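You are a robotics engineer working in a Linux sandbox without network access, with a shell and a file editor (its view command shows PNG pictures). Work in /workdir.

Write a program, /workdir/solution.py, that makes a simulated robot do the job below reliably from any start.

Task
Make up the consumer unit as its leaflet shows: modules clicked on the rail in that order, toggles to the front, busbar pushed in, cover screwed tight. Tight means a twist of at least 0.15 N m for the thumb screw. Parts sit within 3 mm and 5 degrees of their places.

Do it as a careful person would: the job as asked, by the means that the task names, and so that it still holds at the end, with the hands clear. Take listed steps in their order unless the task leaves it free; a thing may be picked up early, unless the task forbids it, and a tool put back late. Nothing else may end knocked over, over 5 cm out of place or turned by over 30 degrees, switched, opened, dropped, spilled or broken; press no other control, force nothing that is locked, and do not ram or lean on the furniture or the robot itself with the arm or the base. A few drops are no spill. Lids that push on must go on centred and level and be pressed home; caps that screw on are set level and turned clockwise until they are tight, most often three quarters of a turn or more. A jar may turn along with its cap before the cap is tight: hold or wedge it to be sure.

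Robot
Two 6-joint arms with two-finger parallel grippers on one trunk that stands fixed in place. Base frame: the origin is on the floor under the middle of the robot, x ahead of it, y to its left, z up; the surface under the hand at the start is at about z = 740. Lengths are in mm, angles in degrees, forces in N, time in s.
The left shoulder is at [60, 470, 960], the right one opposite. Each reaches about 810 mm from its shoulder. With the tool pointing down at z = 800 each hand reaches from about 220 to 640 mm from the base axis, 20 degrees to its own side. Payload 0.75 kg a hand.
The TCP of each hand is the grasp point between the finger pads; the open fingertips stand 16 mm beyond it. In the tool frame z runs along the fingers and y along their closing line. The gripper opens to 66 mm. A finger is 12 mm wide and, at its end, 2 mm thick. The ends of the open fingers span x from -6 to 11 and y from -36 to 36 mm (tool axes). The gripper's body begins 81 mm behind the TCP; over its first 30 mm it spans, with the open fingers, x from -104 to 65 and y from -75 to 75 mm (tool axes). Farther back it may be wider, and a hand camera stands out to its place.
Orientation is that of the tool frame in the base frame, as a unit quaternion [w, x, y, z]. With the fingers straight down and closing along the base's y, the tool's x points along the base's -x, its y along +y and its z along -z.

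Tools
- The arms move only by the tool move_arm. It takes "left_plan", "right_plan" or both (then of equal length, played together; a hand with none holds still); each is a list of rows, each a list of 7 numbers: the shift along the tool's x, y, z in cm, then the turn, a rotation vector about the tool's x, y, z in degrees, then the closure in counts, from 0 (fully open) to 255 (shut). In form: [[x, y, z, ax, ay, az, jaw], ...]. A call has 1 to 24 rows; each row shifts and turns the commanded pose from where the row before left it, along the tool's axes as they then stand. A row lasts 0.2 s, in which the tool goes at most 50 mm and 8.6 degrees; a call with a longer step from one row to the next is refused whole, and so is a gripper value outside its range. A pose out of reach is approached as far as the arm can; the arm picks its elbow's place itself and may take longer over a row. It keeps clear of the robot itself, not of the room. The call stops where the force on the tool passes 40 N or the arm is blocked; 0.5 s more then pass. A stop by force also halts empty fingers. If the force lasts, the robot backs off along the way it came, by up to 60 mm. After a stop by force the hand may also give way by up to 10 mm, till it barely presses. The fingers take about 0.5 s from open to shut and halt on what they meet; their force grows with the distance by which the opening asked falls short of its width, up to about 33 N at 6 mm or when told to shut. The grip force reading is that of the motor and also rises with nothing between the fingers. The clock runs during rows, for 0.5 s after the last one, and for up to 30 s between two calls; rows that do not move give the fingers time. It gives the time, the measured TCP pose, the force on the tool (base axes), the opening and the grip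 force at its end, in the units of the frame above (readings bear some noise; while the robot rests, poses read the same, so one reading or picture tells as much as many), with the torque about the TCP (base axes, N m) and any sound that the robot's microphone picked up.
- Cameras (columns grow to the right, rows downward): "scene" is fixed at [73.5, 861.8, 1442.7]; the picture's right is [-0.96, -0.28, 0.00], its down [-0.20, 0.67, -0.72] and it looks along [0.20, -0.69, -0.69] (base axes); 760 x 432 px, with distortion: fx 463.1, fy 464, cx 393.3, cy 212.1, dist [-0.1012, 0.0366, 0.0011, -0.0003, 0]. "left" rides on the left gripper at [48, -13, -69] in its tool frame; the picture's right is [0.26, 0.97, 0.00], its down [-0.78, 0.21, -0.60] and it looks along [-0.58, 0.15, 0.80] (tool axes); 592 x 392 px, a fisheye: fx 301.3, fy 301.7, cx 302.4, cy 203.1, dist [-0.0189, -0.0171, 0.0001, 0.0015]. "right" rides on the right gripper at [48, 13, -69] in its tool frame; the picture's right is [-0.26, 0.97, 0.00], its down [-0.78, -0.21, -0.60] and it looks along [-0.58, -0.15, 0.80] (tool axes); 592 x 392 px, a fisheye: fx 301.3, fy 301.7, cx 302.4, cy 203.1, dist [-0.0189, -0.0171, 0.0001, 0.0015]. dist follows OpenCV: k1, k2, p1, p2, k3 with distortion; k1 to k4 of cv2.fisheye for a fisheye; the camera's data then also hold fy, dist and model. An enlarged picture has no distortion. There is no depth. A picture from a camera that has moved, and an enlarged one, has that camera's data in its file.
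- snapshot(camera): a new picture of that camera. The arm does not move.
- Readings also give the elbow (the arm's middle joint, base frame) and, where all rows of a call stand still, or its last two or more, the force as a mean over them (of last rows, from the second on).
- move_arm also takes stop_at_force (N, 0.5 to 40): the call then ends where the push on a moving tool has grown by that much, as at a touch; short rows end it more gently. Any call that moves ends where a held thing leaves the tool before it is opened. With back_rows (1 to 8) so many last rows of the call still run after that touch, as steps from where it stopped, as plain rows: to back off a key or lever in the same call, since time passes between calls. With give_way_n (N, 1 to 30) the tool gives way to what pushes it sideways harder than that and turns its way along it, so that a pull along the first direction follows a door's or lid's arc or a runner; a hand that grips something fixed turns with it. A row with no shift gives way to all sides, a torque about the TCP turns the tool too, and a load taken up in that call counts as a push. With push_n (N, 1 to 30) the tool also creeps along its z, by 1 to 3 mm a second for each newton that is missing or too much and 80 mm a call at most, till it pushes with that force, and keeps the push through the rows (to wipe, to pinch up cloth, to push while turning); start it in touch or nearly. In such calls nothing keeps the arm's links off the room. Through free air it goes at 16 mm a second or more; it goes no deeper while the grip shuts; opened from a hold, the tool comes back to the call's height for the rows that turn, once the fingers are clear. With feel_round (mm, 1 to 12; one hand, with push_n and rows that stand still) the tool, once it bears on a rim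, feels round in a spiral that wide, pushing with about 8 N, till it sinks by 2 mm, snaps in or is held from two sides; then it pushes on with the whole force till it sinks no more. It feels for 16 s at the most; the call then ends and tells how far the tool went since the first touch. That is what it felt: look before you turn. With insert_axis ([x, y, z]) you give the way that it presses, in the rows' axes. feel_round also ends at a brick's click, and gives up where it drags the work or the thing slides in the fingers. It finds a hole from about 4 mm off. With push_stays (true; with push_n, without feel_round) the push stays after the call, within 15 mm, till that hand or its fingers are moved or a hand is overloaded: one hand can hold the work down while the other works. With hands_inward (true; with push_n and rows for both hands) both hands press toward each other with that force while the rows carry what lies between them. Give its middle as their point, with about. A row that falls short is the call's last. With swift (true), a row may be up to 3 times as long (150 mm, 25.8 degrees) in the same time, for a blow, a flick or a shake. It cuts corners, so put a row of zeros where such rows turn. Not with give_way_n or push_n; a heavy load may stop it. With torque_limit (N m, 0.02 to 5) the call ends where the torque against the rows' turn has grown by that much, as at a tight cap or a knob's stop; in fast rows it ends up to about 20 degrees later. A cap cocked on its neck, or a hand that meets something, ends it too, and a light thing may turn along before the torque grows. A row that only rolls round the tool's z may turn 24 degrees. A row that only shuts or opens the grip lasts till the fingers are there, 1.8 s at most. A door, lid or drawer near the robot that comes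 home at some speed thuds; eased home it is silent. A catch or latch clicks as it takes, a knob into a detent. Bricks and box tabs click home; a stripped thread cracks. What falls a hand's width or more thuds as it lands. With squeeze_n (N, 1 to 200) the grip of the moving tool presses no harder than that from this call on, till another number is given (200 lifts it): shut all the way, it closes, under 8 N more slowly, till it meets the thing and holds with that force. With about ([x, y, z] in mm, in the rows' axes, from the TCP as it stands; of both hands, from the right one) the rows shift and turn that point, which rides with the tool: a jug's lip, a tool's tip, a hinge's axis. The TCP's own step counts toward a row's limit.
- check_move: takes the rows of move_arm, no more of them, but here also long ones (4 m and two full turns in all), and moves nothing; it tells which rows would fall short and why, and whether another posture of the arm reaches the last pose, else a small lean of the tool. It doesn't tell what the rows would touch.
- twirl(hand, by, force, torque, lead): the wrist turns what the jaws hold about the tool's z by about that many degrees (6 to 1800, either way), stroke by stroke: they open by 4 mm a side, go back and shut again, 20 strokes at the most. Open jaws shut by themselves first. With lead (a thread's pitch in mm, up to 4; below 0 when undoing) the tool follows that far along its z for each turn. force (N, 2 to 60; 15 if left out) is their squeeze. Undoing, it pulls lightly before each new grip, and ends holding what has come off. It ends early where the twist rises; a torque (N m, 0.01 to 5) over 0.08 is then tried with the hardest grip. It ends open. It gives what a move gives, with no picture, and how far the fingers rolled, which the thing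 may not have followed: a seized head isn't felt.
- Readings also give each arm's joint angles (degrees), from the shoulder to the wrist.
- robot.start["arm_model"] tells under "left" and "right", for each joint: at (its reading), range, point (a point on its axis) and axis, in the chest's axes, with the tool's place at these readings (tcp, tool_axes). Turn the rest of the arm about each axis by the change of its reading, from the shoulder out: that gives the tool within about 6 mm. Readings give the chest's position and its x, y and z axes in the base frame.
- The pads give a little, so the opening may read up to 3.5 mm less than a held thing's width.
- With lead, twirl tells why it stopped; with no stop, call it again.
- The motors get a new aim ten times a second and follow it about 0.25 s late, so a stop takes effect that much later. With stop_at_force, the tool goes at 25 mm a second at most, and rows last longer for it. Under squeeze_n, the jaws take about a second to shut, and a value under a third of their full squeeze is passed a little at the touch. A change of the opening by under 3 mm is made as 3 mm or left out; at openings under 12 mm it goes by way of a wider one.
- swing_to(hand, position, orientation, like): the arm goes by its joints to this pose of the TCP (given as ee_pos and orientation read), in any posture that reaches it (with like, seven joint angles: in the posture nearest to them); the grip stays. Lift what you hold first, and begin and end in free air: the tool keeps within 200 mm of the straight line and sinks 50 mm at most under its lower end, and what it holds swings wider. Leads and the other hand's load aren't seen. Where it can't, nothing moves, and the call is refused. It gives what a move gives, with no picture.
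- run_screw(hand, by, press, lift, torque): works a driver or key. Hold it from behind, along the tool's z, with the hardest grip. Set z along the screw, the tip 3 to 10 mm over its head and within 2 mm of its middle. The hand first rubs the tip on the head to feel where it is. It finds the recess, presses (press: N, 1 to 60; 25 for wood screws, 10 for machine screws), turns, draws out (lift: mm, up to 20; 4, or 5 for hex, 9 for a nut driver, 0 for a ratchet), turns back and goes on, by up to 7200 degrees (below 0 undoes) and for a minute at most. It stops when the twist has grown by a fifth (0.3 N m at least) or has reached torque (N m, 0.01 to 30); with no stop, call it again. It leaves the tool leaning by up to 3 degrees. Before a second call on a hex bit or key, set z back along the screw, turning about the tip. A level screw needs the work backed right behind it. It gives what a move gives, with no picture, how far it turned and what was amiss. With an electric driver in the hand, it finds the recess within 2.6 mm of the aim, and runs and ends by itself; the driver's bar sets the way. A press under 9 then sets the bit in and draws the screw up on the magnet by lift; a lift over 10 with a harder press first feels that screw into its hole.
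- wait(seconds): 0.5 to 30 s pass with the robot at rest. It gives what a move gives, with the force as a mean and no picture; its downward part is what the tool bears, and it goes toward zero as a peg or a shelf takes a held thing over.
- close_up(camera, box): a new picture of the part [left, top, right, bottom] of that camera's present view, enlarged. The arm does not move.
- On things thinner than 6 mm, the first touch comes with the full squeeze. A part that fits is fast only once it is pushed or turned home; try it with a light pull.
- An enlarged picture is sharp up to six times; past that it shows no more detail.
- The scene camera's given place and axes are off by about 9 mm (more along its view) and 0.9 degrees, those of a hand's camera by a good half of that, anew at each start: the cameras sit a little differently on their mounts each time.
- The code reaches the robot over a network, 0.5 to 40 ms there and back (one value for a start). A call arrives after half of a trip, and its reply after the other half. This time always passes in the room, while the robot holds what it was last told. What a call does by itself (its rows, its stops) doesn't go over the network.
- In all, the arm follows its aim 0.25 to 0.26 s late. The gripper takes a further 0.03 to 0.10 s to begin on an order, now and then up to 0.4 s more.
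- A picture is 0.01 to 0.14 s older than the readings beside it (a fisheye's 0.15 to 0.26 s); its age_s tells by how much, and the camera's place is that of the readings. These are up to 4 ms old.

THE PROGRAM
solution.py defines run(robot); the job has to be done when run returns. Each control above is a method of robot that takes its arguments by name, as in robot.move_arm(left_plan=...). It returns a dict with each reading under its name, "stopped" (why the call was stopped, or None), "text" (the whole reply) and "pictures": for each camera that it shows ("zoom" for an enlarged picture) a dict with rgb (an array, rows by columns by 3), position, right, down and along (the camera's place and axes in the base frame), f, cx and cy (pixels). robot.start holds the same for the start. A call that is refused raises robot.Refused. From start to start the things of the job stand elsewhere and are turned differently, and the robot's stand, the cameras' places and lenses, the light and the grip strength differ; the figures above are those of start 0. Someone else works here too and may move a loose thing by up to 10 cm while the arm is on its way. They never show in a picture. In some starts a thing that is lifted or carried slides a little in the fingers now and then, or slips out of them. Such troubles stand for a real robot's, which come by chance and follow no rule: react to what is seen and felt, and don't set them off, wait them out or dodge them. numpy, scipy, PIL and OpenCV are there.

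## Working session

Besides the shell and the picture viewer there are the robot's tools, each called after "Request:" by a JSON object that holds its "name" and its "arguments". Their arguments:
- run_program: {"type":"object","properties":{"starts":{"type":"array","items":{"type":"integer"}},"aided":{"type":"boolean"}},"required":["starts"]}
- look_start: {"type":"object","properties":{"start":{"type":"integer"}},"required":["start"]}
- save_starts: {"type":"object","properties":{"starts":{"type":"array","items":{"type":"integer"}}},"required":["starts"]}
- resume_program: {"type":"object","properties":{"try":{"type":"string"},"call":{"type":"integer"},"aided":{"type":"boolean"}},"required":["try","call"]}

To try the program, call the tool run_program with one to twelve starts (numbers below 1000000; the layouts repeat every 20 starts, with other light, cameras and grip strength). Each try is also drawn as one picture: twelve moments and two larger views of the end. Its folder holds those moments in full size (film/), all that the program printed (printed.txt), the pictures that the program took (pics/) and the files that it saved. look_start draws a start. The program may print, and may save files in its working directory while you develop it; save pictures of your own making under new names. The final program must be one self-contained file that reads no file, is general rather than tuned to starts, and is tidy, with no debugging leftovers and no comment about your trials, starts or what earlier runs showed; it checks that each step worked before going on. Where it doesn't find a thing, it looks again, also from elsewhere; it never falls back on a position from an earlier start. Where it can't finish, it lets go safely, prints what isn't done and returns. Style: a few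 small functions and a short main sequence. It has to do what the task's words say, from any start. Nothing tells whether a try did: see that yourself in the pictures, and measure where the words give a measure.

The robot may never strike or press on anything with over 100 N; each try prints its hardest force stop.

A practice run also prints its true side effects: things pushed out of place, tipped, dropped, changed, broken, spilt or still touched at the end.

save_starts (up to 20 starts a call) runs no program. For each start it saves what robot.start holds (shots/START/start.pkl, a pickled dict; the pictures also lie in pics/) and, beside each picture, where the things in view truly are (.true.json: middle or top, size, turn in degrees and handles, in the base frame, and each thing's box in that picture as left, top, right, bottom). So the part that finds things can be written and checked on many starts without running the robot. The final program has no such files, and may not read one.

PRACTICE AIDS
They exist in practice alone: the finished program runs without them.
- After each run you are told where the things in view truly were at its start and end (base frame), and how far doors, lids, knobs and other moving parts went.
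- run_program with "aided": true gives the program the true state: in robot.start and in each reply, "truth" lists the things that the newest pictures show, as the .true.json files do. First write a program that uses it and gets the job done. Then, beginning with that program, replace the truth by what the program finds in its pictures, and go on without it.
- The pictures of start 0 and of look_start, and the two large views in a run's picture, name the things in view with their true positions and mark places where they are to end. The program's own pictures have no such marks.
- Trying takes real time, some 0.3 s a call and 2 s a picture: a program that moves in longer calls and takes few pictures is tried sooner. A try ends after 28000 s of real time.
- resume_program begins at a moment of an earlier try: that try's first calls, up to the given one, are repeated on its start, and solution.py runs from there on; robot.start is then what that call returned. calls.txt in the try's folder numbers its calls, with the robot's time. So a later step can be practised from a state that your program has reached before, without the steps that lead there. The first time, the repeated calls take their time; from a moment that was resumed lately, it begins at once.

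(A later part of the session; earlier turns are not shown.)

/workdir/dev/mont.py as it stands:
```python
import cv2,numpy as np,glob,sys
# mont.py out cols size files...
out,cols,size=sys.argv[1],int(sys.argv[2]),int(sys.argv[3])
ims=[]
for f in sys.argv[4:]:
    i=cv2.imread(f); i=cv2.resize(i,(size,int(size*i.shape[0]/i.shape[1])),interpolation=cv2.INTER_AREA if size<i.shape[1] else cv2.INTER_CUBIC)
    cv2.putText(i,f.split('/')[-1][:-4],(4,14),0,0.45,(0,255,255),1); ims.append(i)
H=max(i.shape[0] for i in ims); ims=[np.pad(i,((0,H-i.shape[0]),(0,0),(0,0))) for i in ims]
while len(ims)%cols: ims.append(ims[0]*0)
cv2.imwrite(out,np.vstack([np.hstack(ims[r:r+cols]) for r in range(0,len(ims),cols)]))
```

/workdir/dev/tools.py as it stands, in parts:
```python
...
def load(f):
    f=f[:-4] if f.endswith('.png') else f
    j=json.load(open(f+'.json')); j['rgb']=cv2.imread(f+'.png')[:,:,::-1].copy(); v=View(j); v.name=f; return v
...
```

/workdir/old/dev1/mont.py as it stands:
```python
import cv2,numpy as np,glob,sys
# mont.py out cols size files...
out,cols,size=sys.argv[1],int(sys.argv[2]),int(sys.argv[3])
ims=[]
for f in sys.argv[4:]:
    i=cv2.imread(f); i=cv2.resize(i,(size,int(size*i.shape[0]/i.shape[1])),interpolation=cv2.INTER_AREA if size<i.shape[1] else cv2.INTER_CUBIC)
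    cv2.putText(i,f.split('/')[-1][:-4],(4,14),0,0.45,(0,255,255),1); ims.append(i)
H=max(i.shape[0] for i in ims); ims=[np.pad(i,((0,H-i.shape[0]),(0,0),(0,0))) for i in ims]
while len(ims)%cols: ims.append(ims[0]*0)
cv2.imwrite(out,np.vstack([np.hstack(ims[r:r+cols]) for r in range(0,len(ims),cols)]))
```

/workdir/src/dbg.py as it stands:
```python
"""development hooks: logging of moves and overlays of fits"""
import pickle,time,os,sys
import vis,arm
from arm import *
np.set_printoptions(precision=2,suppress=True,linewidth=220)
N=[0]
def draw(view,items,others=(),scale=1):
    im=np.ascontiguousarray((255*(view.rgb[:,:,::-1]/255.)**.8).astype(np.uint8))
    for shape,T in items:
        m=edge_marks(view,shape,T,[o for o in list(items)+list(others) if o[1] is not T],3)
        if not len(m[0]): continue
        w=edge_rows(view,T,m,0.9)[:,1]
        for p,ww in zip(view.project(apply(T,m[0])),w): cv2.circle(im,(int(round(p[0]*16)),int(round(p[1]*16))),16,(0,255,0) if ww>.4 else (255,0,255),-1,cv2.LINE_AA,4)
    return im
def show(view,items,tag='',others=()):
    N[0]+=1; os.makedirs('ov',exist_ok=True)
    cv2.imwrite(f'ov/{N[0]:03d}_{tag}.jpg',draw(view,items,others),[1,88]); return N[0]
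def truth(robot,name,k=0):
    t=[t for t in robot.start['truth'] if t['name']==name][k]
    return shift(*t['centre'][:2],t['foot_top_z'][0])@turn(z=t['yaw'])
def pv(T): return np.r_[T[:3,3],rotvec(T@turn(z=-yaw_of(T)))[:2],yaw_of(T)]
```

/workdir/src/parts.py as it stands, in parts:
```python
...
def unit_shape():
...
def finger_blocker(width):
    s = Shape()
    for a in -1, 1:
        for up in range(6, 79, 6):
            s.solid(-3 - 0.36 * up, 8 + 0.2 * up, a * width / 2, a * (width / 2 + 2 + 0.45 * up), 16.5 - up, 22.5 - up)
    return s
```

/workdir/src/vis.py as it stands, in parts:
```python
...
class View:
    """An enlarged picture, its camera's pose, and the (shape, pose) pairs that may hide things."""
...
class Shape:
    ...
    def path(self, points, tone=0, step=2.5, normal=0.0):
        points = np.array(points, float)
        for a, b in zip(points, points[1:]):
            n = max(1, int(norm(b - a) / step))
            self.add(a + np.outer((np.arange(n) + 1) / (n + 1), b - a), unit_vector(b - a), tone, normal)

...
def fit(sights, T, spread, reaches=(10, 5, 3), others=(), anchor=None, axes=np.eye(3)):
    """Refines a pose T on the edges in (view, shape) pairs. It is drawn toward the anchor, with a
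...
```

Request:
{"name": "run_program", "arguments": {"starts": [2,8,9,10,13,14,15,16], "aided": true}}

```text
start 2: the program ran to its end; ended at 101 s after 64 calls; force stops 0; side effects: none; picture: runs/011_start2/film.png
truly, at the start (base frame, mm): consumer unit middle [336.0, 180.0, 779.0], turned -89.0 degrees; comb busbar middle [486.0, 211.0, 756.0], turned -89.0 degrees; unit cover middle [343.0, 465.0, 778.0], turned -89.0 degrees; red main switch middle [443.0, -9.0, 785.0], turned -89.0 degrees; black trip switch middle [309.0, -61.0, 785.0], turned -89.0 degrees; blue breaker middle [444.0, -119.0, 785.0], turned -89.0 degrees; yellow breaker middle [445.0, -214.0, 785.0], turned -89.0 degrees; blue breaker middle [310.0, -171.0, 785.0], turned -89.0 degrees; green breaker middle [444.0, -69.0, 785.0], turned -89.0 degrees; yellow breaker middle [308.0, -1.0, 785.0], turned -89.0 degrees; green breaker middle [309.0, -121.0, 785.0], turned -89.0 degrees; blank module middle [445.0, -169.0, 781.0], turned -89.0 degrees; thumb screw middle [482.0, 106.0, 765.0], turned -89.0 degrees; thumb screw middle [482.0, 53.0, 765.0], turned -89.0 degrees; consumer unit kit board middle [366.0, 180.0, 751.0], turned -89.0 degrees
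truly, at the end (base frame, mm): consumer unit middle [336.0, 180.0, 779.0], turned -89.0 degrees; comb busbar middle [486.0, 211.0, 756.0], turned -89.0 degrees; unit cover middle [343.0, 465.0, 778.0], turned -89.0 degrees; red main switch middle [443.0, -9.0, 785.0], turned -89.0 degrees; black trip switch middle [309.0, -61.0, 785.0], turned -89.0 degrees; blue breaker middle [444.0, -119.0, 785.0], turned -89.0 degrees; yellow breaker middle [445.0, -214.0, 785.0], turned -89.0 degrees; blue breaker middle [310.0, -171.0, 785.0], turned -89.0 degrees; green breaker middle [444.0, -69.0, 785.0], turned -89.0 degrees; yellow breaker middle [308.0, -1.0, 785.0], turned -89.0 degrees; green breaker middle [309.0, -121.0, 785.0], turned -89.0 degrees; blank module middle [445.0, -169.0, 781.0], turned -89.0 degrees; thumb screw middle [482.0, 106.0, 765.0], turned -89.0 degrees; thumb screw middle [482.0, 53.0, 765.0], turned -89.0 degrees; consumer unit kit board middle [366.0, 180.0, 751.0], turned -89.0 degrees; wax tin middle [480.0, 785.0, 749.0], turned -90.0 degrees
left fingers 0.91 [ 1.39 -1.53 -4.34  0.28 -0.03 -0.02]
right fingers 0.97 [-1.69 -3.91  1.16 -0.03  0.44  0.29]
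left 0 [ 28. -11. 140.  54.  27. 107.] score 0.92 [-1.92 -1.04 -3.05  0.52 -0.49 -2.46]
left 1 [32. 33. 73. 25. 93. 73.] score 0.92 [ 3.26  6.93 -0.22  0.8   0.24  0.57]
left 2 [ 31.  23.  82.  14.  99. -12.] score 0.94 [ 0.03 -0.69 -0.08  0.19  0.03 -0.21]
left 3 [ 54.  -1. 111. -15.  72. -38.] score 0.91 [ 0.29  1.65  0.37  0.32 -0.04 -0.01]
left 4 [ 50.  38.  57. -15. 108. -83.] score 0.92 [-0.4  -0.75  0.46  0.08 -0.19 -0.13]
left offsets [-0.01 -0.19  0.33  1.24 -0.73  0.69] flange [ 0.63  0.22  0.3   0.06 -0.25 -0.  ] worst 1.3 unit [336.14 176.84 747.26   0.     0.   -89.72]
true [336. 180. 749.   0.   0. -89.]
settle
 [[1.46 1.22 1.67 0.33 0.18 0.18]
 [1.43 0.98 2.71 0.21 0.2  0.26]
 [0.37 0.83 1.1  0.07 0.12 0.14]
 [0.67 0.62 0.94 0.08 0.09 0.12]
 [0.8  0.72 0.66 0.09 0.09 0.12]] 
 [[ 0.82 -0.98 -0.79  0.14  0.15 -0.  ]
 [ 1.2   1.97 -2.59  0.31  0.12 -0.16]
 [-0.01  1.33  0.62 -0.01 -0.17  0.24]
 [-0.85 -0.32  1.7  -0.02 -0.03  0.05]
 [-0.37  0.21  0.11  0.03  0.2  -0.25]]
right 0 [ 68.  53.  35.   4.  65. 122.] score 0.93 [11.78  3.99 -0.09 -1.21 -4.41  1.74]
right 1 [63. 30. 75. 23. 50. 55.] score 0.93 [-3.15  0.03 -2.4  -0.22  0.5   0.13]
right 2 [45. 42. 45. 32. 95. -7.] score 0.96 [-1.55  4.93  2.09  0.06  0.49  0.15]
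right 3 [ 65.   3. 100.  -5.  53. -39.] score 0.95 [ 2.38  0.93 -1.53 -0.3   0.01 -0.12]
right 4 [ 70.  43.  45. -14.  81. -52.] score 0.94 [ 2.24  3.59  1.66 -0.12 -0.13  0.  ]
right offsets [-1.56 -0.37  0.21  4.25  0.73  0.44] flange [ 0.85 -0.26 -0.85  0.17 -0.23  0.  ] worst 2.3 unit [336.14 176.84 747.26   0.     0.   -89.72]
t 101.1

start 8: the program ran to its end; ended at 84 s after 54 calls; force stops 0; side effects: none; picture: runs/011_start8/film.png
truly, at the start (base frame, mm): consumer unit middle [345.0, 295.0, 779.0], turned -90.0 degrees; comb busbar middle [495.0, 325.0, 756.0], turned -90.0 degrees; unit cover middle [355.0, 580.0, 778.0], turned -90.0 degrees; red main switch middle [451.0, 105.0, 785.0], turned -90.0 degrees; black trip switch middle [316.0, 55.0, 785.0], turned -90.0 degrees; blue breaker middle [451.0, -5.0, 785.0], turned -90.0 degrees; yellow breaker middle [451.0, -100.0, 785.0], turned -90.0 degrees; blue breaker middle [316.0, -55.0, 785.0], turned -90.0 degrees; green breaker middle [451.0, 45.0, 785.0], turned -90.0 degrees; yellow breaker middle [316.0, 115.0, 785.0], turned -90.0 degrees; green breaker middle [316.0, -5.0, 785.0], turned -90.0 degrees; blank module middle [451.0, -55.0, 781.0], turned -90.0 degrees; thumb screw middle [490.0, 220.0, 765.0], turned -90.0 degrees; thumb screw middle [490.0, 167.0, 765.0], turned -90.0 degrees; consumer unit kit board middle [375.0, 295.0, 751.0], turned -90.0 degrees; consumer unit leaflet middle [679.0, 276.0, 873.0], turned -82.0 degrees
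truly, at the end (base frame, mm): consumer unit middle [345.0, 295.0, 779.0], turned -90.0 degrees; comb busbar middle [495.0, 325.0, 756.0], turned -90.0 degrees; unit cover middle [355.0, 580.0, 778.0], turned -90.0 degrees; red main switch middle [451.0, 105.0, 785.0], turned -90.0 degrees; black trip switch middle [316.0, 55.0, 785.0], turned -90.0 degrees; blue breaker middle [451.0, -5.0, 785.0], turned -90.0 degrees; yellow breaker middle [451.0, -100.0, 785.0], turned -90.0 degrees; blue breaker middle [316.0, -55.0, 785.0], turned -90.0 degrees; green breaker middle [451.0, 45.0, 785.0], turned -90.0 degrees; yellow breaker middle [316.0, 115.0, 785.0], turned -90.0 degrees; green breaker middle [316.0, -5.0, 785.0], turned -90.0 degrees; blank module middle [451.0, -55.0, 781.0], turned -90.0 degrees; thumb screw middle [490.0, 220.0, 765.0], turned -90.0 degrees; thumb screw middle [490.0, 167.0, 765.0], turned -90.0 degrees; consumer unit kit board middle [375.0, 295.0, 751.0], turned -90.0 degrees
left fingers 0.94 [ 0.69  3.29  1.28  0.67  0.49 -0.12]
right fingers 0.95 [-8.41 -4.37  0.35  0.05  0.26 -0.87]
left 0 [ -2. -15. 142.  52.  48.  86.] score 0.95 [-0.33 -3.86  0.63 -0.98  0.35  0.06]
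left 1 [19. 25. 84. 21. 94. 61.] score 0.93 [2.36 3.34 1.13 0.08 0.3  0.5 ]
left 2 [ 23.  14.  93.   2.  96. -45.] score 0.95 [ 3.34 -0.7  -0.3   0.04 -0.28 -0.12]
left 3 [ 37. -16. 126. -13.  68. -53.] score 0.93 [-0.57 -0.2   0.35 -0.1   0.18 -0.05]
left 4 [ 41.  39.  62. -18. 113. -83.] score 0.92 [ 0.46 -0.23  0.59 -0.    0.15 -0.47]
left offsets [-0.    0.04 -0.24 -0.7  -0.52  0.16] flange [ 0.62 -0.77  0.47  0.13 -0.08 -0.  ] worst 1.5 unit [349.56 295.95 748.46   0.     0.   -89.68]
true [345. 295. 749.   0.   0. -90.]
settle
 [[0.85 0.45 1.42 0.3  0.35 0.18]
 [0.41 0.46 1.7  0.16 0.2  0.21]
 [0.57 0.4  1.47 0.15 0.25 0.1 ]
 [0.85 0.45 0.74 0.1  0.24 0.2 ]
 [0.61 0.11 0.63 0.11 0.17 0.16]] 
 [[ 2.76  0.09 -1.13 -0.05 -0.26  0.11]
 [-0.23 -0.68 -2.57  0.05  0.08 -0.15]
 [-1.17 -0.98 -1.13 -0.17  0.3   0.01]
 [-0.21 -0.41  0.28 -0.19  0.26  0.28]
 [ 1.18 -0.09  1.    0.02 -0.51  0.17]]
right 0 [ 68.  25.  69.  -4.  64. -32.] score 0.91 [ 4.42 -2.8  -0.43  0.    0.57 -3.06]
right offsets [-0.96  0.09 -0.02  1.02 -0.5  -4.31] flange [ 0.02 -0.04  0.01 -0.03 -0.03 -0.02] worst 0.2 unit [349.56 295.95 748.46   0.     0.   -89.68]
t 83.9

start 9: the program ran to its end; ended at 84 s after 56 calls; force stops 0; side effects: none; picture: runs/011_start9/film.png
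truly, at the start (base frame, mm): consumer unit middle [398.0, 268.0, 779.0], turned -92.0 degrees; comb busbar middle [529.0, 301.0, 756.0], turned -83.0 degrees; unit cover middle [419.0, 553.0, 778.0], turned -92.0 degrees; red main switch middle [569.0, -60.0, 766.0], turned -2.0 degrees; black trip switch middle [513.0, 73.0, 785.0], turned -92.0 degrees; blue breaker middle [491.0, -36.0, 785.0], turned -92.0 degrees; yellow breaker middle [487.0, -131.0, 785.0], turned -92.0 degrees; blue breaker middle [354.0, -80.0, 785.0], turned -92.0 degrees; green breaker middle [493.0, 14.0, 785.0], turned -92.0 degrees; yellow breaker middle [361.0, 89.0, 785.0], turned -92.0 degrees; green breaker middle [356.0, -30.0, 785.0], turned -92.0 degrees; blank module middle [489.0, -86.0, 781.0], turned -92.0 degrees; thumb screw middle [540.0, 188.0, 765.0], turned -92.0 degrees; thumb screw middle [538.0, 135.0, 765.0], turned -92.0 degrees; consumer unit kit board middle [428.0, 267.0, 751.0], turned -92.0 degrees
truly, at the end (base frame, mm): consumer unit middle [398.0, 268.0, 779.0], turned -92.0 degrees; comb busbar middle [529.0, 301.0, 756.0], turned -83.0 degrees; unit cover middle [419.0, 553.0, 778.0], turned -92.0 degrees; red main switch middle [569.0, -60.0, 766.0], turned -2.0 degrees; black trip switch middle [513.0, 73.0, 785.0], turned -92.0 degrees; blue breaker middle [491.0, -36.0, 785.0], turned -92.0 degrees; yellow breaker middle [487.0, -131.0, 785.0], turned -92.0 degrees; blue breaker middle [354.0, -80.0, 785.0], turned -92.0 degrees; green breaker middle [493.0, 14.0, 785.0], turned -92.0 degrees; yellow breaker middle [361.0, 89.0, 785.0], turned -92.0 degrees; green breaker middle [356.0, -30.0, 785.0], turned -92.0 degrees; blank module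 middle [489.0, -86.0, 781.0], turned -92.0 degrees; thumb screw middle [540.0, 188.0, 765.0], turned -92.0 degrees; thumb screw middle [538.0, 135.0, 765.0], turned -92.0 degrees; consumer unit kit board middle [428.0, 267.0, 751.0], turned -92.0 degrees
left fingers 0.91 [  6.68  -1.44 -10.52  -0.22  -0.21   0.34]
right fingers 0.51 [-5.27 -6.23 -3.83 -0.1   0.1  -0.58]
left 0 [37.  8. 99.  5. 69. 92.] score 0.96 [10.63  7.14  0.87  2.05 -1.72 -3.57]
left 1 [  6.  -3. 134.  54.  41.  86.] score 0.96 [-1.6  -3.65  0.19 -0.21 -0.36 -0.21]
left 2 [ 31.  34.  62.   7. 106.  47.] score 0.95 [-0.56 -0.03 -0.69 -0.05  0.57 -0.01]
left 3 [ 35.  -2. 115. -17.  66. -56.] score 0.94 [-0.37 -0.08 -0.15  0.18  0.23  0.09]
left 4 [ 39.  34.  65. -21. 102. -94.] score 0.94 [-0.29 -1.25 -0.72 -0.15  0.07 -0.01]
left offsets [ 0.   -0.09  0.18  2.87 -0.58  1.6 ] flange [ 0.53 -0.34  0.38 -0.16 -0.17 -0.01] worst 1.2 unit [395.91 259.65 747.2    0.     0.   -93.08]
true [398. 268. 749.   0.   0. -92.]
settle
 [[1.38 1.46 1.08 0.29 0.27 0.28]
 [1.18 0.82 2.11 0.16 0.26 0.1 ]
 [0.94 0.53 1.06 0.1  0.14 0.12]
 [0.81 0.6  0.84 0.11 0.18 0.17]
 [1.16 0.39 0.53 0.11 0.11 0.14]] 
 [[ 0.86  1.58  0.26  0.38  0.3   0.21]
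 [-0.45  0.41 -2.8   0.19 -0.07  0.06]
 [-0.9  -0.04 -1.89 -0.05  0.2  -0.12]
 [ 0.39  0.47  1.31 -0.16 -0.04  0.03]
 [-0.57  0.17  0.59  0.05 -0.06  0.12]]
right 0 [ 62.  23.  73.  -1.  61. -39.] score 0.95 [ 1.02 -0.62 -1.58 -1.08 -0.13  0.95]
right offsets [ 0.23 -0.76  1.59  0.14 -1.25  1.24] flange [ 0.28  0.23 -0.02  0.11 -0.13  0.  ] worst 1.2 unit [395.91 259.65 747.2    0.     0.   -93.08]
t 84.2

start 10: the program ran to its end; ended at 99 s after 64 calls; force stops 0; side effects: none; picture: runs/011_start10/film.png
truly, at the start (base frame, mm): consumer unit middle [334.0, 139.0, 779.0], turned -90.0 degrees; comb busbar middle [484.0, 194.0, 756.0], turned -68.0 degrees; unit cover middle [346.0, 424.0, 778.0], turned -90.0 degrees; red main switch middle [438.0, -52.0, 785.0], turned -90.0 degrees; black trip switch middle [286.0, -273.0, 767.0], turned -102.0 degrees; blue breaker middle [438.0, -162.0, 785.0], turned -90.0 degrees; yellow breaker middle [437.0, -257.0, 785.0], turned -90.0 degrees; blue breaker middle [303.0, -211.0, 785.0], turned -90.0 degrees; green breaker middle [438.0, -112.0, 785.0], turned -90.0 degrees; yellow breaker middle [303.0, -41.0, 785.0], turned -90.0 degrees; green breaker middle [303.0, -161.0, 785.0], turned -90.0 degrees; blank module middle [438.0, -212.0, 781.0], turned -90.0 degrees; thumb screw middle [479.0, 63.0, 765.0], turned -90.0 degrees; thumb screw middle [479.0, 10.0, 765.0], turned -90.0 degrees; consumer unit kit board middle [364.0, 139.0, 751.0], turned -90.0 degrees; consumer unit leaflet middle [655.0, 140.0, 873.0], turned -92.0 degrees
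truly, at the end (base frame, mm): consumer unit middle [334.0, 139.0, 779.0], turned -90.0 degrees; comb busbar middle [484.0, 194.0, 756.0], turned -68.0 degrees; unit cover middle [346.0, 424.0, 778.0], turned -90.0 degrees; red main switch middle [438.0, -52.0, 785.0], turned -90.0 degrees; black trip switch middle [286.0, -273.0, 767.0], turned -102.0 degrees; blue breaker middle [438.0, -162.0, 785.0], turned -90.0 degrees; yellow breaker middle [437.0, -257.0, 785.0], turned -90.0 degrees; blue breaker middle [303.0, -211.0, 785.0], turned -90.0 degrees; green breaker middle [438.0, -112.0, 785.0], turned -90.0 degrees; yellow breaker middle [303.0, -41.0, 785.0], turned -90.0 degrees; green breaker middle [303.0, -161.0, 785.0], turned -90.0 degrees; blank module middle [438.0, -212.0, 781.0], turned -90.0 degrees; thumb screw middle [479.0, 63.0, 765.0], turned -90.0 degrees; thumb screw middle [479.0, 10.0, 765.0], turned -90.0 degrees; consumer unit kit board middle [364.0, 139.0, 751.0], turned -90.0 degrees; wax tin middle [480.0, 785.0, 749.0], turned -90.0 degrees
left fingers 0.39 [-5.68  1.07  0.15 -0.44  0.25  0.6 ]
right fingers 0.43 [-6.22  1.93  0.1   0.4   0.39 -0.72]
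left 0 [21. 20. 89. 42. 80. 86.] score 0.95 [ 7.61  8.56  3.57  1.25 -1.3  -0.7 ]
left 1 [ 40. -16. 132.  36.  35.  83.] score 0.96 [-6.57  2.58  3.29  0.53 -0.37  0.04]
left 2 [49. 27. 70.  9. 98. 26.] score 0.97 [ 3.59 -4.38  2.32  0.49 -0.5   0.04]
left 3 [ 57.   3. 105. -14.  72. -35.] score 0.94 [ 1.41  1.46  0.16  0.43 -0.37  0.04]
left 4 [ 52.  48.  37. -15. 117. -83.] score 0.95 [ 4.6  -5.73 -1.12 -0.13 -0.19 -0.21]
left offsets [-0.01  0.01 -0.46  1.44  2.06  0.07] flange [-0.12 -0.36  3.75  0.43  0.05 -0.  ] worst 4.0 unit [326.88 136.01 759.68   0.     0.   -90.97]
true [334. 139. 749.   0.   0. -90.]
settle
 [[1.59 1.62 2.66 0.35 0.1  0.2 ]
 [0.99 0.49 2.17 0.24 0.25 0.21]
 [1.11 0.94 1.45 0.16 0.21 0.07]
 [0.69 0.94 1.09 0.17 0.15 0.22]
 [0.69 0.58 0.51 0.16 0.11 0.1 ]] 
 [[ 3.25 -3.05 -1.66  0.1  -0.12 -0.1 ]
 [ 0.07  0.59 -5.2   0.64  0.41 -0.17]
 [-0.87  1.58 -1.22  0.1   0.2   0.09]
 [-1.14  1.79 -1.46  0.22  0.15  0.39]
 [-2.13  0.74 -1.17  0.2   0.12  0.22]]
right 0 [ 68.  39.  59.   5.  55. 121.] score 0.91 [ 5.82  9.18 -1.39  0.62 -1.27  3.65]
right 1 [63. 25. 84. 24. 44. 56.] score 0.95 [-3.11 -6.04 -6.45 -1.5   0.3   0.95]
right 2 [46. 38. 64. 42. 77. 12.] score 0.95 [ 5.48 -3.44 -3.93 -0.91 -0.25  0.31]
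right 3 [ 73.  25.  78. -14.  64. -17.] score 0.95 [-0.25  0.21 -0.38  0.48 -0.07  0.21]
right 4 [ 47.  42.  37.  12.  96. -76.] score 0.96 [3.22 1.63 0.83 0.24 0.04 0.29]
right offsets [-0.21 -0.93  0.53  1.17  1.47  2.77] flange [-0.74  1.49  0.77 -1.03 -1.14  0.01] worst 2.3 unit [326.88 136.01 759.68   0.     0.   -90.97]
t 98.8

start 13: the program ran to its end; ended at 97 s after 62 calls; force stops 0; side effects: none; picture: runs/011_start13/film.png
truly, at the start (base frame, mm): consumer unit middle [303.0, 269.0, 779.0], turned -92.0 degrees; comb busbar middle [454.0, 294.0, 756.0], turned -92.0 degrees; unit cover middle [353.0, 550.0, 778.0], turned 76.0 degrees; red main switch middle [297.0, -160.0, 765.0], turned -92.0 degrees; black trip switch middle [266.0, 30.0, 785.0], turned -92.0 degrees; blue breaker middle [399.0, -35.0, 785.0], turned -92.0 degrees; yellow breaker middle [396.0, -130.0, 785.0], turned -92.0 degrees; blue breaker middle [262.0, -80.0, 785.0], turned -92.0 degrees; green breaker middle [400.0, 15.0, 785.0], turned -92.0 degrees; yellow breaker middle [267.0, 90.0, 785.0], turned -92.0 degrees; green breaker middle [264.0, -30.0, 785.0], turned -92.0 degrees; blank module middle [397.0, -85.0, 781.0], turned -92.0 degrees; thumb screw middle [446.0, 189.0, 765.0], turned -92.0 degrees; thumb screw middle [444.0, 136.0, 765.0], turned -92.0 degrees; consumer unit kit board middle [333.0, 268.0, 751.0], turned -92.0 degrees; consumer unit leaflet middle [628.0, 268.0, 873.0], turned -93.0 degrees
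truly, at the end (base frame, mm): consumer unit middle [303.0, 269.0, 779.0], turned -92.0 degrees; comb busbar middle [454.0, 294.0, 756.0], turned -92.0 degrees; unit cover middle [353.0, 550.0, 778.0], turned 76.0 degrees; red main switch middle [297.0, -160.0, 765.0], turned -92.0 degrees; black trip switch middle [266.0, 30.0, 785.0], turned -92.0 degrees; blue breaker middle [399.0, -35.0, 785.0], turned -92.0 degrees; yellow breaker middle [396.0, -130.0, 785.0], turned -92.0 degrees; blue breaker middle [262.0, -80.0, 785.0], turned -92.0 degrees; green breaker middle [400.0, 15.0, 785.0], turned -92.0 degrees; yellow breaker middle [267.0, 90.0, 785.0], turned -92.0 degrees; green breaker middle [264.0, -30.0, 785.0], turned -92.0 degrees; blank module middle [397.0, -85.0, 781.0], turned -92.0 degrees; thumb screw middle [446.0, 189.0, 765.0], turned -92.0 degrees; thumb screw middle [444.0, 136.0, 765.0], turned -92.0 degrees; consumer unit kit board middle [333.0, 268.0, 751.0], turned -92.0 degrees
left fingers 0.54 [-3.65  2.13  3.83  0.16 -0.25  0.99]
right fingers 0.93 [ 1.88 -0.53 -1.71  0.01  0.1  -0.23]
left 0 [  5. -23. 149.  53.  44.  92.] score 0.96 [ 5.09 -1.61  5.96 -0.58 -0.86 -1.39]
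left 1 [25. 19. 93. 24. 90. 63.] score 0.95 [ 0.58  0.98  1.54 -0.4   0.97  0.02]
left 2 [ 22.   8. 101.  13.  96. -23.] score 0.96 [-3.01 -0.65  0.51 -0.22  0.41  0.16]
left 3 [ 47. -20. 129. -13.  72. -47.] score 0.96 [-1.48  2.18 -0.73  0.42 -0.07  0.11]
left 4 [ 46.  36.  67. -15. 114. -80.] score 0.95 [ 1.36 -2.03 -1.05  0.22 -0.28 -0.06]
left offsets [-0.01 -0.08  0.04 -1.02 -0.96  2.54] flange [-0.21  0.99  1.06 -0.13 -0.1  -0.01] worst 1.8 unit [308.72 271.17 751.37   0.     0.   -91.5 ]
true [303. 269. 749.   0.   0. -92.]
settle
 [[0.79 1.04 1.53 0.31 0.45 0.16]
 [0.98 1.16 1.9  0.12 0.35 0.12]
 [0.66 0.52 1.01 0.18 0.25 0.12]
 [0.42 0.36 0.51 0.14 0.08 0.19]
 [0.79 0.83 0.63 0.17 0.23 0.16]] 
 [[ 0.24  1.79 -3.02  0.29  0.42  0.34]
 [-0.85  1.67 -3.52  0.2   0.62  0.1 ]
 [-1.39 -0.08 -0.68  0.16  0.46 -0.24]
 [-0.05  0.49  0.24  0.28 -0.    0.16]
 [ 0.18  0.08 -0.02 -0.12  0.02 -0.09]]
right 0 [68. 48. 40. 19. 63. 70.] score 0.93 [ -5.68 -14.58  -9.21  -1.22   1.88  -0.09]
right 1 [56. 41. 57. 38. 72. 10.] score 0.91 [-0.44  1.2  -0.12  0.12 -0.2  -0.02]
right 2 [ 62.  41.  39.  17.  89. -11.] score 0.91 [ 2.41 -1.32  0.15 -0.01 -0.37 -0.47]
right 3 [ 71.  19.  77.  -4.  64. -28.] score 0.92 [ 0.62 -1.59 -1.54 -0.04 -0.28 -0.36]
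right 4 [ 74.  46.  39.  -8.  79. -31.] score 0.93 [-0.06 -0.01  0.29  0.27 -0.3  -0.38]
right offsets [ 0.79  0.15 -0.49 -1.24 -1.89 -0.  ] flange [-0.31  0.1  -0.7  -0.04 -0.01 -0.  ] worst 1.8 unit [308.72 271.17 751.37   0.     0.   -91.5 ]
t 96.7

start 14: the program ran to its end; ended at 101 s after 64 calls; force stops 0; side effects: none; picture: runs/011_start14/film.png
truly, at the start (base frame, mm): consumer unit middle [356.0, 165.0, 779.0], turned -89.0 degrees; comb busbar middle [505.0, 199.0, 756.0], turned -89.0 degrees; unit cover middle [360.0, 451.0, 778.0], turned -89.0 degrees; red main switch middle [465.0, -22.0, 785.0], turned -89.0 degrees; black trip switch middle [331.0, -75.0, 785.0], turned -89.0 degrees; blue breaker middle [467.0, -132.0, 785.0], turned -89.0 degrees; yellow breaker middle [469.0, -227.0, 785.0], turned -89.0 degrees; blue breaker middle [333.0, -185.0, 785.0], turned -89.0 degrees; green breaker middle [466.0, -82.0, 785.0], turned -89.0 degrees; yellow breaker middle [330.0, -15.0, 785.0], turned -89.0 degrees; green breaker middle [332.0, -135.0, 785.0], turned -89.0 degrees; blank module middle [468.0, -182.0, 781.0], turned -89.0 degrees; thumb screw middle [502.0, 94.0, 765.0], turned -89.0 degrees; thumb screw middle [504.0, 9.0, 760.0], turned 170.0 degrees; consumer unit kit board middle [386.0, 166.0, 751.0], turned -89.0 degrees; consumer unit leaflet middle [700.0, 81.0, 873.0], turned -91.0 degrees
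truly, at the end (base frame, mm): consumer unit middle [356.0, 165.0, 779.0], turned -89.0 degrees; comb busbar middle [505.0, 199.0, 756.0], turned -89.0 degrees; unit cover middle [360.0, 451.0, 778.0], turned -89.0 degrees; red main switch middle [465.0, -22.0, 785.0], turned -89.0 degrees; black trip switch middle [331.0, -75.0, 785.0], turned -89.0 degrees; blue breaker middle [467.0, -132.0, 785.0], turned -89.0 degrees; yellow breaker middle [469.0, -227.0, 785.0], turned -89.0 degrees; blue breaker middle [333.0, -185.0, 785.0], turned -89.0 degrees; green breaker middle [466.0, -82.0, 785.0], turned -89.0 degrees; yellow breaker middle [330.0, -15.0, 785.0], turned -89.0 degrees; green breaker middle [332.0, -135.0, 785.0], turned -89.0 degrees; blank module middle [468.0, -182.0, 781.0], turned -89.0 degrees; thumb screw middle [502.0, 94.0, 765.0], turned -89.0 degrees; thumb screw middle [504.0, 9.0, 760.0], turned 170.0 degrees; consumer unit kit board middle [386.0, 166.0, 751.0], turned -89.0 degrees; consumer unit leaflet middle [700.0, 81.0, 873.0], turned -91.0 degrees
left fingers 0.92 [-3.48 -2.23  1.06 -0.11  0.01  0.13]
right fingers 0.60 [-8.72  1.82  4.11  0.2   0.63  0.21]
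left 0 [ 29.  -7. 134.  51.  27. 110.] score 0.96 [12.34  1.1   5.75 -0.91 -2.96  0.92]
left 1 [33. 38. 62. 27. 95. 74.] score 0.96 [-0.17 -0.4  -1.88 -0.09  0.56  0.16]
left 2 [ 30.  27.  74.  17.  99. -13.] score 0.95 [ 0.81 -2.06 -0.07 -0.15 -0.04  0.01]
left 3 [ 52.   3. 106. -11.  71. -42.] score 0.95 [ 0.92  0.91  0.37  0.19 -0.12  0.01]
left 4 [ 49.  47.  39. -14. 114. -89.] score 0.95 [ 1.04 -0.33  0.97  0.19 -0.33 -0.02]
left offsets [-0.01 -0.06  0.55 -1.63  2.18  2.31] flange [ 0.72 -0.01  0.18  0.08 -0.23 -0.01] worst 1.4 unit [349.15 169.41 747.24   0.     0.   -88.41]
true [356. 165. 749.   0.   0. -89.]
settle
 [[0.38 1.36 1.94 0.37 0.12 0.36]
 [0.53 0.48 1.57 0.12 0.18 0.14]
 [0.9  0.74 0.99 0.2  0.13 0.15]
 [0.93 0.43 1.04 0.13 0.22 0.24]
 [0.9  0.43 0.84 0.19 0.11 0.16]] 
 [[-0.26 -2.38 -3.24  0.44  0.02 -0.45]
 [-0.6   0.12 -5.05  0.27  0.22 -0.3 ]
 [ 0.36  0.81 -0.61  0.   -0.05 -0.1 ]
 [ 1.3   0.03  1.08 -0.1  -0.17  0.53]
 [-0.93 -0.52  0.19 -0.02  0.04  0.02]]
right 0 [ 68.  51.  39.   4.  63. 122.] score 0.53 [ 8.72 -3.7  -3.78 -0.08  0.37 -1.89]
right 1 [60. 27. 78. 29. 51. 53.] score 0.64 [  0.55  -2.91 -13.59  -3.22   1.24  -1.47]
right 2 [42. 43. 42. 33. 98. -4.] score 0.95 [-4.22 -9.51 14.4   0.71  1.71  0.71]
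right 3 [ 58.   5.  95.  -0.  59. -40.] score 0.51 [-6.8  -1.45 -7.47 -2.86 -0.45 -0.09]
right 4 [ 65.  43.  42. -10.  86. -50.] score 0.95 [-2.45 -3.83  3.15 -0.23 -0.67  1.59]
right offsets [ 0.57 -2.36  4.35  2.11 -4.48 -3.61] flange [-1.41 -1.55 -0.11  0.08  0.22 -0.01] worst 6.9 unit [349.15 169.41 747.24   0.     0.   -88.41]
t 101.4

start 15: the program crashed; ended at 72 s after 48 calls; force stops 0; side effects: none; picture: runs/011_start15/film.png
truly, at the start (base frame, mm): consumer unit middle [300.0, 360.0, 779.0], turned -90.0 degrees; comb busbar middle [450.0, 391.0, 756.0], turned -90.0 degrees; unit cover middle [308.0, 645.0, 778.0], turned -90.0 degrees; red main switch middle [406.0, 171.0, 785.0], turned -90.0 degrees; black trip switch middle [272.0, 120.0, 785.0], turned -90.0 degrees; blue breaker middle [407.0, 61.0, 785.0], turned -90.0 degrees; yellow breaker middle [408.0, -34.0, 785.0], turned -90.0 degrees; blue breaker middle [272.0, 10.0, 785.0], turned -90.0 degrees; green breaker middle [407.0, 111.0, 785.0], turned -90.0 degrees; yellow breaker middle [271.0, 180.0, 785.0], turned -90.0 degrees; green breaker middle [272.0, 60.0, 785.0], turned -90.0 degrees; blank module middle [407.0, 11.0, 781.0], turned -90.0 degrees; thumb screw middle [445.0, 286.0, 765.0], turned -90.0 degrees; thumb screw middle [446.0, 233.0, 765.0], turned -90.0 degrees; consumer unit kit board middle [330.0, 360.0, 751.0], turned -90.0 degrees; consumer unit leaflet middle [625.0, 239.0, 873.0], turned -86.0 degrees
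truly, at the end (base frame, mm): consumer unit middle [300.0, 360.0, 779.0], turned -90.0 degrees; comb busbar middle [450.0, 391.0, 756.0], turned -90.0 degrees; unit cover middle [308.0, 645.0, 778.0], turned -90.0 degrees; red main switch middle [406.0, 171.0, 785.0], turned -90.0 degrees; black trip switch middle [272.0, 120.0, 785.0], turned -90.0 degrees; blue breaker middle [407.0, 61.0, 785.0], turned -90.0 degrees; yellow breaker middle [408.0, -34.0, 785.0], turned -90.0 degrees; blue breaker middle [272.0, 10.0, 785.0], turned -90.0 degrees; green breaker middle [407.0, 111.0, 785.0], turned -90.0 degrees; yellow breaker middle [271.0, 180.0, 785.0], turned -90.0 degrees; green breaker middle [272.0, 60.0, 785.0], turned -90.0 degrees; blank module middle [407.0, 11.0, 781.0], turned -90.0 degrees; thumb screw middle [445.0, 286.0, 765.0], turned -90.0 degrees; thumb screw middle [446.0, 233.0, 765.0], turned -90.0 degrees; consumer unit kit board middle [330.0, 360.0, 751.0], turned -90.0 degrees
left fingers 0.55 [-6.73 -3.5   4.18 -0.32 -0.15 -0.15]
right fingers 0.95 [-6.2  -1.45 -3.29 -0.63  0.2   0.12]
left 0 [ 37. -18. 125.   5.  69.  91.] score 0.93 [ 4.56 18.29 -3.76  2.9   0.   -0.66]
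left 1 [-22. -23. 149.  45.  61.  74.] score 0.95 [-2.35 -1.82 -2.    0.06  0.4  -0.54]
left 2 [ 28.   7. 101.   6.  97.  44.] score 0.95 [1.32 1.88 0.1  0.3  0.07 0.12]
left 3 [ 27. -31. 137. -15.  71. -64.] score 0.92 [ 2.57 -4.97  1.24  0.05 -0.18  0.06]
left 4 [ 38.  26.  86. -22. 104. -82.] score 0.92 [-1.85  0.45  0.8   0.08 -0.04  0.06]
left offsets [-0.   -0.24  0.04  2.86 -1.06 -0.95] flange [ 1.49 -1.06 -0.51  0.37 -0.14  0.  ] worst 1.9 unit [301.82 354.79 744.51   0.     0.   -90.52]
true [300. 360. 749.   0.   0. -90.]
settle
 [[1.78 1.09 2.1  0.29 0.52 0.18]
 [0.57 0.21 0.72 0.08 0.16 0.17]
 [0.66 0.29 0.66 0.15 0.18 0.22]
 [0.95 0.31 0.64 0.11 0.18 0.18]
 [1.4  0.27 0.72 0.16 0.27 0.14]] 
 [[-1.53  0.49 -2.93  0.28  0.76  0.12]
 [-0.65 -0.02 -2.06  0.06  0.24  0.24]
 [ 0.46 -0.47  0.91 -0.15 -0.36 -0.17]
 [ 1.52 -0.02  1.13 -0.16 -0.39 -0.16]
 [-1.18  0.48 -1.38  0.18  0.6   0.01]]
Traceback (most recent call last):
  File "solution.py", line 37, in run
    calibrate(R,U,True)
    ~~~~~~~~~^^^^^^^^^^
  File "solution.py", line 16, in calibrate
    print(a.hand,'offsets',a.offset,'flange',gap(np.eye(4),a.flange),'worst %.1f'%m,'unit',pv(U))
                                                                                  ^
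UnboundLocalError: cannot access local variable 'm' where it is not associated with a value

start 16: the program ran to its end; ended at 98 s after 64 calls; force stops 0; side effects: none; picture: runs/011_start16/film.png
truly, at the start (base frame, mm): consumer unit middle [290.0, 117.0, 779.0], turned -89.0 degrees; comb busbar middle [439.0, 150.0, 756.0], turned -89.0 degrees; unit cover middle [294.0, 402.0, 778.0], turned -89.0 degrees; red main switch middle [398.0, -71.0, 785.0], turned -89.0 degrees; black trip switch middle [264.0, -124.0, 785.0], turned -89.0 degrees; blue breaker middle [401.0, -181.0, 785.0], turned -89.0 degrees; yellow breaker middle [403.0, -276.0, 785.0], turned -89.0 degrees; blue breaker middle [267.0, -234.0, 785.0], turned -89.0 degrees; green breaker middle [400.0, -131.0, 785.0], turned -89.0 degrees; yellow breaker middle [263.0, -64.0, 785.0], turned -89.0 degrees; green breaker middle [266.0, -184.0, 785.0], turned -89.0 degrees; blank module middle [402.0, -231.0, 781.0], turned -89.0 degrees; thumb screw middle [436.0, 45.0, 765.0], turned -89.0 degrees; thumb screw middle [437.0, -8.0, 765.0], turned -89.0 degrees; consumer unit kit board middle [320.0, 117.0, 751.0], turned -89.0 degrees; consumer unit leaflet middle [637.0, 57.0, 873.0], turned -98.0 degrees
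truly, at the end (base frame, mm): consumer unit middle [290.0, 117.0, 779.0], turned -89.0 degrees; comb busbar middle [439.0, 150.0, 756.0], turned -89.0 degrees; unit cover middle [294.0, 402.0, 778.0], turned -89.0 degrees; red main switch middle [398.0, -71.0, 785.0], turned -89.0 degrees; black trip switch middle [264.0, -124.0, 785.0], turned -89.0 degrees; blue breaker middle [401.0, -181.0, 785.0], turned -89.0 degrees; yellow breaker middle [403.0, -276.0, 785.0], turned -89.0 degrees; blue breaker middle [267.0, -234.0, 785.0], turned -89.0 degrees; green breaker middle [400.0, -131.0, 785.0], turned -89.0 degrees; yellow breaker middle [263.0, -64.0, 785.0], turned -89.0 degrees; green breaker middle [266.0, -184.0, 785.0], turned -89.0 degrees; blank module middle [402.0, -231.0, 781.0], turned -89.0 degrees; thumb screw middle [436.0, 45.0, 765.0], turned -89.0 degrees; thumb screw middle [437.0, -8.0, 765.0], turned -89.0 degrees; consumer unit kit board middle [320.0, 117.0, 751.0], turned -89.0 degrees; wax tin middle [430.0, 785.0, 749.0], turned -90.0 degrees
left fingers 0.90 [-2.78  0.67  0.94  0.74  0.22 -0.07]
right fingers 0.91 [ 2.07 -2.43  2.1  -0.18 -0.2   0.05]
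left 0 [26. 14. 98. 43. 76. 87.] score 0.93 [-2.05 -8.75  7.76 -1.09  1.78  3.44]
left 1 [ 38.  -8. 136.  57.  39.  52.] score 0.95 [ 0.12  2.38  0.11 -0.54  0.4   0.1 ]
left 2 [54. 25. 72. 13. 99. 35.] score 0.95 [ 1.98 -2.    0.58  0.04  0.04  0.26]
left 3 [ 65.   4. 104. -10.  75. -24.] score 0.94 [ 0.72 -1.8   1.17  0.06 -0.03 -0.04]
left 4 [ 58.  45.  42.  -9. 116. -73.] score 0.94 [ 0.25 -0.11  0.16  0.07 -0.08 -0.13]
left offsets [-0.    0.17  0.24 -1.89  0.19 -2.79] flange [ 1.03 -0.71  0.53 -0.04 -0.11  0.01] worst 0.9 unit [291.13 119.95 747.25   0.     0.   -88.43]
true [290. 117. 749.   0.   0. -89.]
settle
 [[1.19 1.03 1.58 0.37 0.19 0.18]
 [0.82 0.91 1.01 0.16 0.13 0.15]
 [0.52 0.74 0.39 0.18 0.11 0.19]
 [0.66 0.35 0.61 0.07 0.12 0.22]
 [0.62 0.46 1.09 0.11 0.12 0.15]] 
 [[-2.28 -0.08 -1.7   0.4   0.06  0.04]
 [-1.4  -1.41 -0.37  0.15 -0.08 -0.03]
 [ 0.64  0.14 -0.12  0.03  0.02  0.38]
 [ 0.04  0.14 -0.38  0.08  0.05  0.09]
 [-0.75  0.93 -2.11 -0.   -0.01 -0.15]]
right 0 [ 54.  49.  47.  32.  69. 129.] score 0.94 [-2.11 -3.84 -0.09 -1.02  1.7  -4.8 ]
right 1 [ 70.  32.  75.   6.  45. 126.] score 0.92 [-0.14  1.24 -0.15  0.15 -0.21 -0.32]
right 2 [62. 37. 49. 20. 85. 55.] score 0.95 [-1.22  1.89  0.19  0.12 -0.2   0.05]
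right 3 [47. 33. 77. 44. 71. 16.] score 0.93 [-0.03  0.35 -0.35 -0.07 -0.27  0.07]
right 4 [ 49.  30.  58.  13.  88. -68.] score 0.93 [ 0.58  0.4  -1.32 -0.12 -0.29 -0.33]
right offsets [ 0.03  0.66 -1.32  0.35  0.9  -4.77] flange [ 0.99  0.11 -0.18  0.26 -0.06 -0.02] worst 2.3 unit [291.13 119.95 747.25   0.     0.   -88.43]
t 98.3
```

```bash
cd /workdir/runs; for d in 011_*; do echo $d $(stat -c %y $d/pics/000_left.png | cut -c12-19) $(ls -t $d/pics/*.png | head -1 | xargs stat -c %y | cut -c12-19) $(stat -c %y $d/film.png | cut -c12-19); done; ls -l --time-style=full-iso 011_start2/pics/*.png 011_start2/ov/* | awk '{print substr($7,1,12), $9}' | sort; cat 011_start2/calls.txt | tr '\n' ';'
```

```text
011_start10 00:00:00 00:00:00 00:00:00
011_start13 00:00:00 00:00:00 00:00:00
011_start14 00:00:00 00:00:00 00:00:00
011_start15 00:00:00 00:00:00 00:00:00
011_start16 00:00:00 00:00:00 00:00:00
011_start2 00:00:00 00:00:00 00:00:00
011_start8 00:00:00 00:00:00 00:00:00
011_start9 00:00:00 00:00:00 00:00:00
00:00:00.000 011_start2/pics/000_left.png
00:00:00.000 011_start2/pics/000_right.png
00:00:00.000 011_start2/pics/000_scene.png
00:00:00.000 011_start2/pics/004_zoom.png
00:00:00.000 011_start2/pics/006_zoom.png
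00:00:00.000 011_start2/pics/008_zoom.png
00:00:00.000 011_start2/pics/011_zoom.png
00:00:00.000 011_start2/pics/013_zoom.png
00:00:00.000 011_start2/pics/015_zoom.png
00:00:00.000 011_start2/pics/019_zoom.png
00:00:00.000 011_start2/pics/022_zoom.png
00:00:00.000 011_start2/pics/024_zoom.png
00:00:00.000 011_start2/pics/027_zoom.png
00:00:00.000 011_start2/pics/029_zoom.png
00:00:00.000 011_start2/pics/033_zoom.png
00:00:00.000 011_start2/pics/035_zoom.png
00:00:00.000 011_start2/pics/064_zoom.png
00:00:00.000 011_start2/pics/066_zoom.png
00:00:00.000 011_start2/pics/069_zoom.png
00:00:00.000 011_start2/pics/071_zoom.png
00:00:00.000 011_start2/pics/074_zoom.png
00:00:00.000 011_start2/pics/076_zoom.png
00:00:00.000 011_start2/pics/079_zoom.png
03:34:34.696 011_start2/ov/001_cal.jpg
03:34:46.472 011_start2/ov/002_cal.jpg
03:34:57.322 011_start2/ov/003_cal.jpg
03:35:06.985 011_start2/ov/004_cal.jpg
03:35:16.628 011_start2/ov/005_cal.jpg
03:36:43.440 011_start2/ov/006_cal.jpg
03:36:51.663 011_start2/ov/007_cal.jpg
03:37:01.219 011_start2/ov/008_cal.jpg
03:37:10.628 011_start2/ov/009_cal.jpg
03:37:19.510 011_start2/ov/010_cal.jpg
1 2.6 s move_arm;2 5.1 s move_arm;3 5.1 s close_up;4 7.7 s move_arm;5 7.7 s close_up;6 8.6 s move_arm;7 8.7 s close_up;8 10.9 s move_arm;9 10.9 s close_up;10 12.2 s move_arm;11 12.2 s close_up;12 13.2 s move_arm;13 13.2 s close_up;14 19.0 s move_arm;15 19.9 s move_arm;16 19.9 s close_up;17 24.3 s move_arm;18 24.4 s close_up;19 29.2 s move_arm;20 29.2 s close_up;21 32.4 s move_arm;22 32.5 s close_up;23 35.8 s move_arm;24 35.8 s close_up;25 41.5 s move_arm;26 42.6 s move_arm;27 42.7 s close_up;28 45.8 s move_arm;29 45.9 s close_up;30 50.4 s move_arm;31 51.1 s move_arm;32 51.9 s move_arm;33 52.6 s move_arm;34 53.3 s move_arm;35 55.0 s move_arm;36 55.8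 s move_arm;37 56.5 s move_arm;38 57.2 s move_arm;39 57.9 s move_arm;40 60.1 s move_arm;41 60.8 s move_arm;42 61.5 s move_arm;43 62.2 s move_arm;44 63.0 s move_arm;45 65.3 s move_arm;46 66.0 s move_arm;47 66.7 s move_arm;48 67.5 s move_arm;49 68.2 s move_arm;50 73.5 s move_arm;51 79.4 s move_arm;52 79.5 s close_up;53 83.7 s move_arm;54 83.7 s close_up;55 87.8 s move_arm;56 87.8 s close_up;57 91.5 s move_arm;58 91.5 s close_up;59 94.8 s move_arm;60 94.8 s close_up;61 98.8 s move_arm;62 98.8 s close_up;63 101.1 s move_arm;64 101.2 s close_up;
```

```bash
cd /workdir/runs; for d in 011_*; do echo $d $(ls -l --time-style=full-iso $d/ov/* $d/log.pkl 2>/dev/null| awk '{print substr($7,1,8)}' | sort| tr '\n' ' '); done; cd ..; cat > tmp/t.py <<'E'
import sys; sys.path.insert(0,'src')
from dbg import *
LOG,U,tr=pickle.load(open('runs/011_start2/log.pkl','rb'))
def mk(e): return View(dict(rgb=e['rgb'],f=e['f'],cx=e['c'][0],cy=e['c'][1]),e['pose'],[(finger_blocker(e['width']),e['tool'])])
v=mk(LOG[4]); S=unit_shape(); t=time.time(); print(fit([(v,S)],U,(12,12,8,2,2,3),(20,10,5,3))[1],time.time()-t,len(S.P))
E
python tmp/t.py; nproc
```

```text
011_start10 03:34:32 03:34:41 03:34:55 03:35:04 03:35:16 03:36:42 03:36:50 03:36:59 03:37:10 03:37:19 03:37:32
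011_start13 03:32:51 03:33:04 03:33:14 03:33:23 03:33:32 03:35:10 03:35:22 03:35:33 03:35:41 03:35:48 03:36:03
011_start14 03:32:51 03:33:03 03:33:13 03:33:22 03:33:31 03:35:15 03:35:26 03:35:36 03:35:45 03:35:56 03:36:12
011_start15 03:32:52 03:33:02 03:33:13 03:33:24 03:33:33
011_start16 03:32:44 03:32:54 03:33:06 03:33:15 03:33:24 03:35:08 03:35:17 03:35:28 03:35:37 03:35:51 03:36:08
011_start2 03:34:34 03:34:46 03:34:57 03:35:06 03:35:16 03:36:43 03:36:51 03:37:01 03:37:10 03:37:19 03:37:35
011_start8 03:34:30 03:34:44 03:34:57 03:35:04 03:35:15 03:36:38 03:36:49
011_start9 03:34:23 03:34:35 03:34:49 03:34:59 03:35:09 03:36:37 03:36:48
0.9392445897259595 0.03817296028137207 864
2
```

```bash
cd /workdir; python dev/mont.py tmp/a.png 4 330 runs/011_start10/pics/008_zoom.png runs/011_start10/pics/011_zoom.png runs/011_start10/pics/013_zoom.png runs/011_start10/pics/015_zoom.png runs/011_start13/pics/008_zoom.png runs/011_start15/pics/011_zoom.png runs/011_start14/pics/013_zoom.png runs/011_start9/pics/015_zoom.png; ls runs/011_start{10,13,15,14,9}/pics/*.png | head -40 | tr '\n' ' '
```

```text
runs/011_start10/pics/000_left.png runs/011_start10/pics/000_right.png runs/011_start10/pics/000_scene.png runs/011_start10/pics/004_zoom.png runs/011_start10/pics/006_zoom.png runs/011_start10/pics/008_zoom.png runs/011_start10/pics/010_zoom.png runs/011_start10/pics/013_zoom.png runs/011_start10/pics/015_zoom.png runs/011_start10/pics/018_zoom.png runs/011_start10/pics/020_zoom.png runs/011_start10/pics/023_zoom.png runs/011_start10/pics/025_zoom.png runs/011_start10/pics/028_zoom.png runs/011_start10/pics/032_zoom.png runs/011_start10/pics/034_zoom.png runs/011_start10/pics/064_zoom.png runs/011_start10/pics/066_zoom.png runs/011_start10/pics/069_zoom.png runs/011_start10/pics/071_zoom.png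 runs/011_start10/pics/074_zoom.png runs/011_start10/pics/076_zoom.png runs/011_start10/pics/079_zoom.png runs/011_start13/pics/000_left.png runs/011_start13/pics/000_right.png runs/011_start13/pics/000_scene.png runs/011_start13/pics/004_zoom.png runs/011_start13/pics/006_zoom.png runs/011_start13/pics/008_zoom.png runs/011_start13/pics/011_zoom.png runs/011_start13/pics/013_zoom.png runs/011_start13/pics/015_zoom.png runs/011_start13/pics/018_zoom.png runs/011_start13/pics/021_zoom.png runs/011_start13/pics/023_zoom.png runs/011_start13/pics/026_zoom.png runs/011_start13/pics/028_zoom.png runs/011_start13/pics/031_zoom.png runs/011_start13/pics/033_zoom.png runs/011_start13/pics/062_zoom.png [ WARN:0@0.028] global loadsave.cpp:275 findDecoder imread_('runs/011_start10/pics/011_zoom.png'): can't open/read file: check file path/integrity
Traceback (most recent call last):
  File "/workdir/dev/mont.py", line 6, in <module>
    i=cv2.imread(f); i=cv2.resize(i,(size,int(size*i.shape[0]/i.shape[1])),interpolation=cv2.INTER_AREA if size<i.shape[1] else cv2.INTER_CUBIC)
                                                   ^^^^^^^
AttributeError: 'NoneType' object has no attribute 'shape'
```

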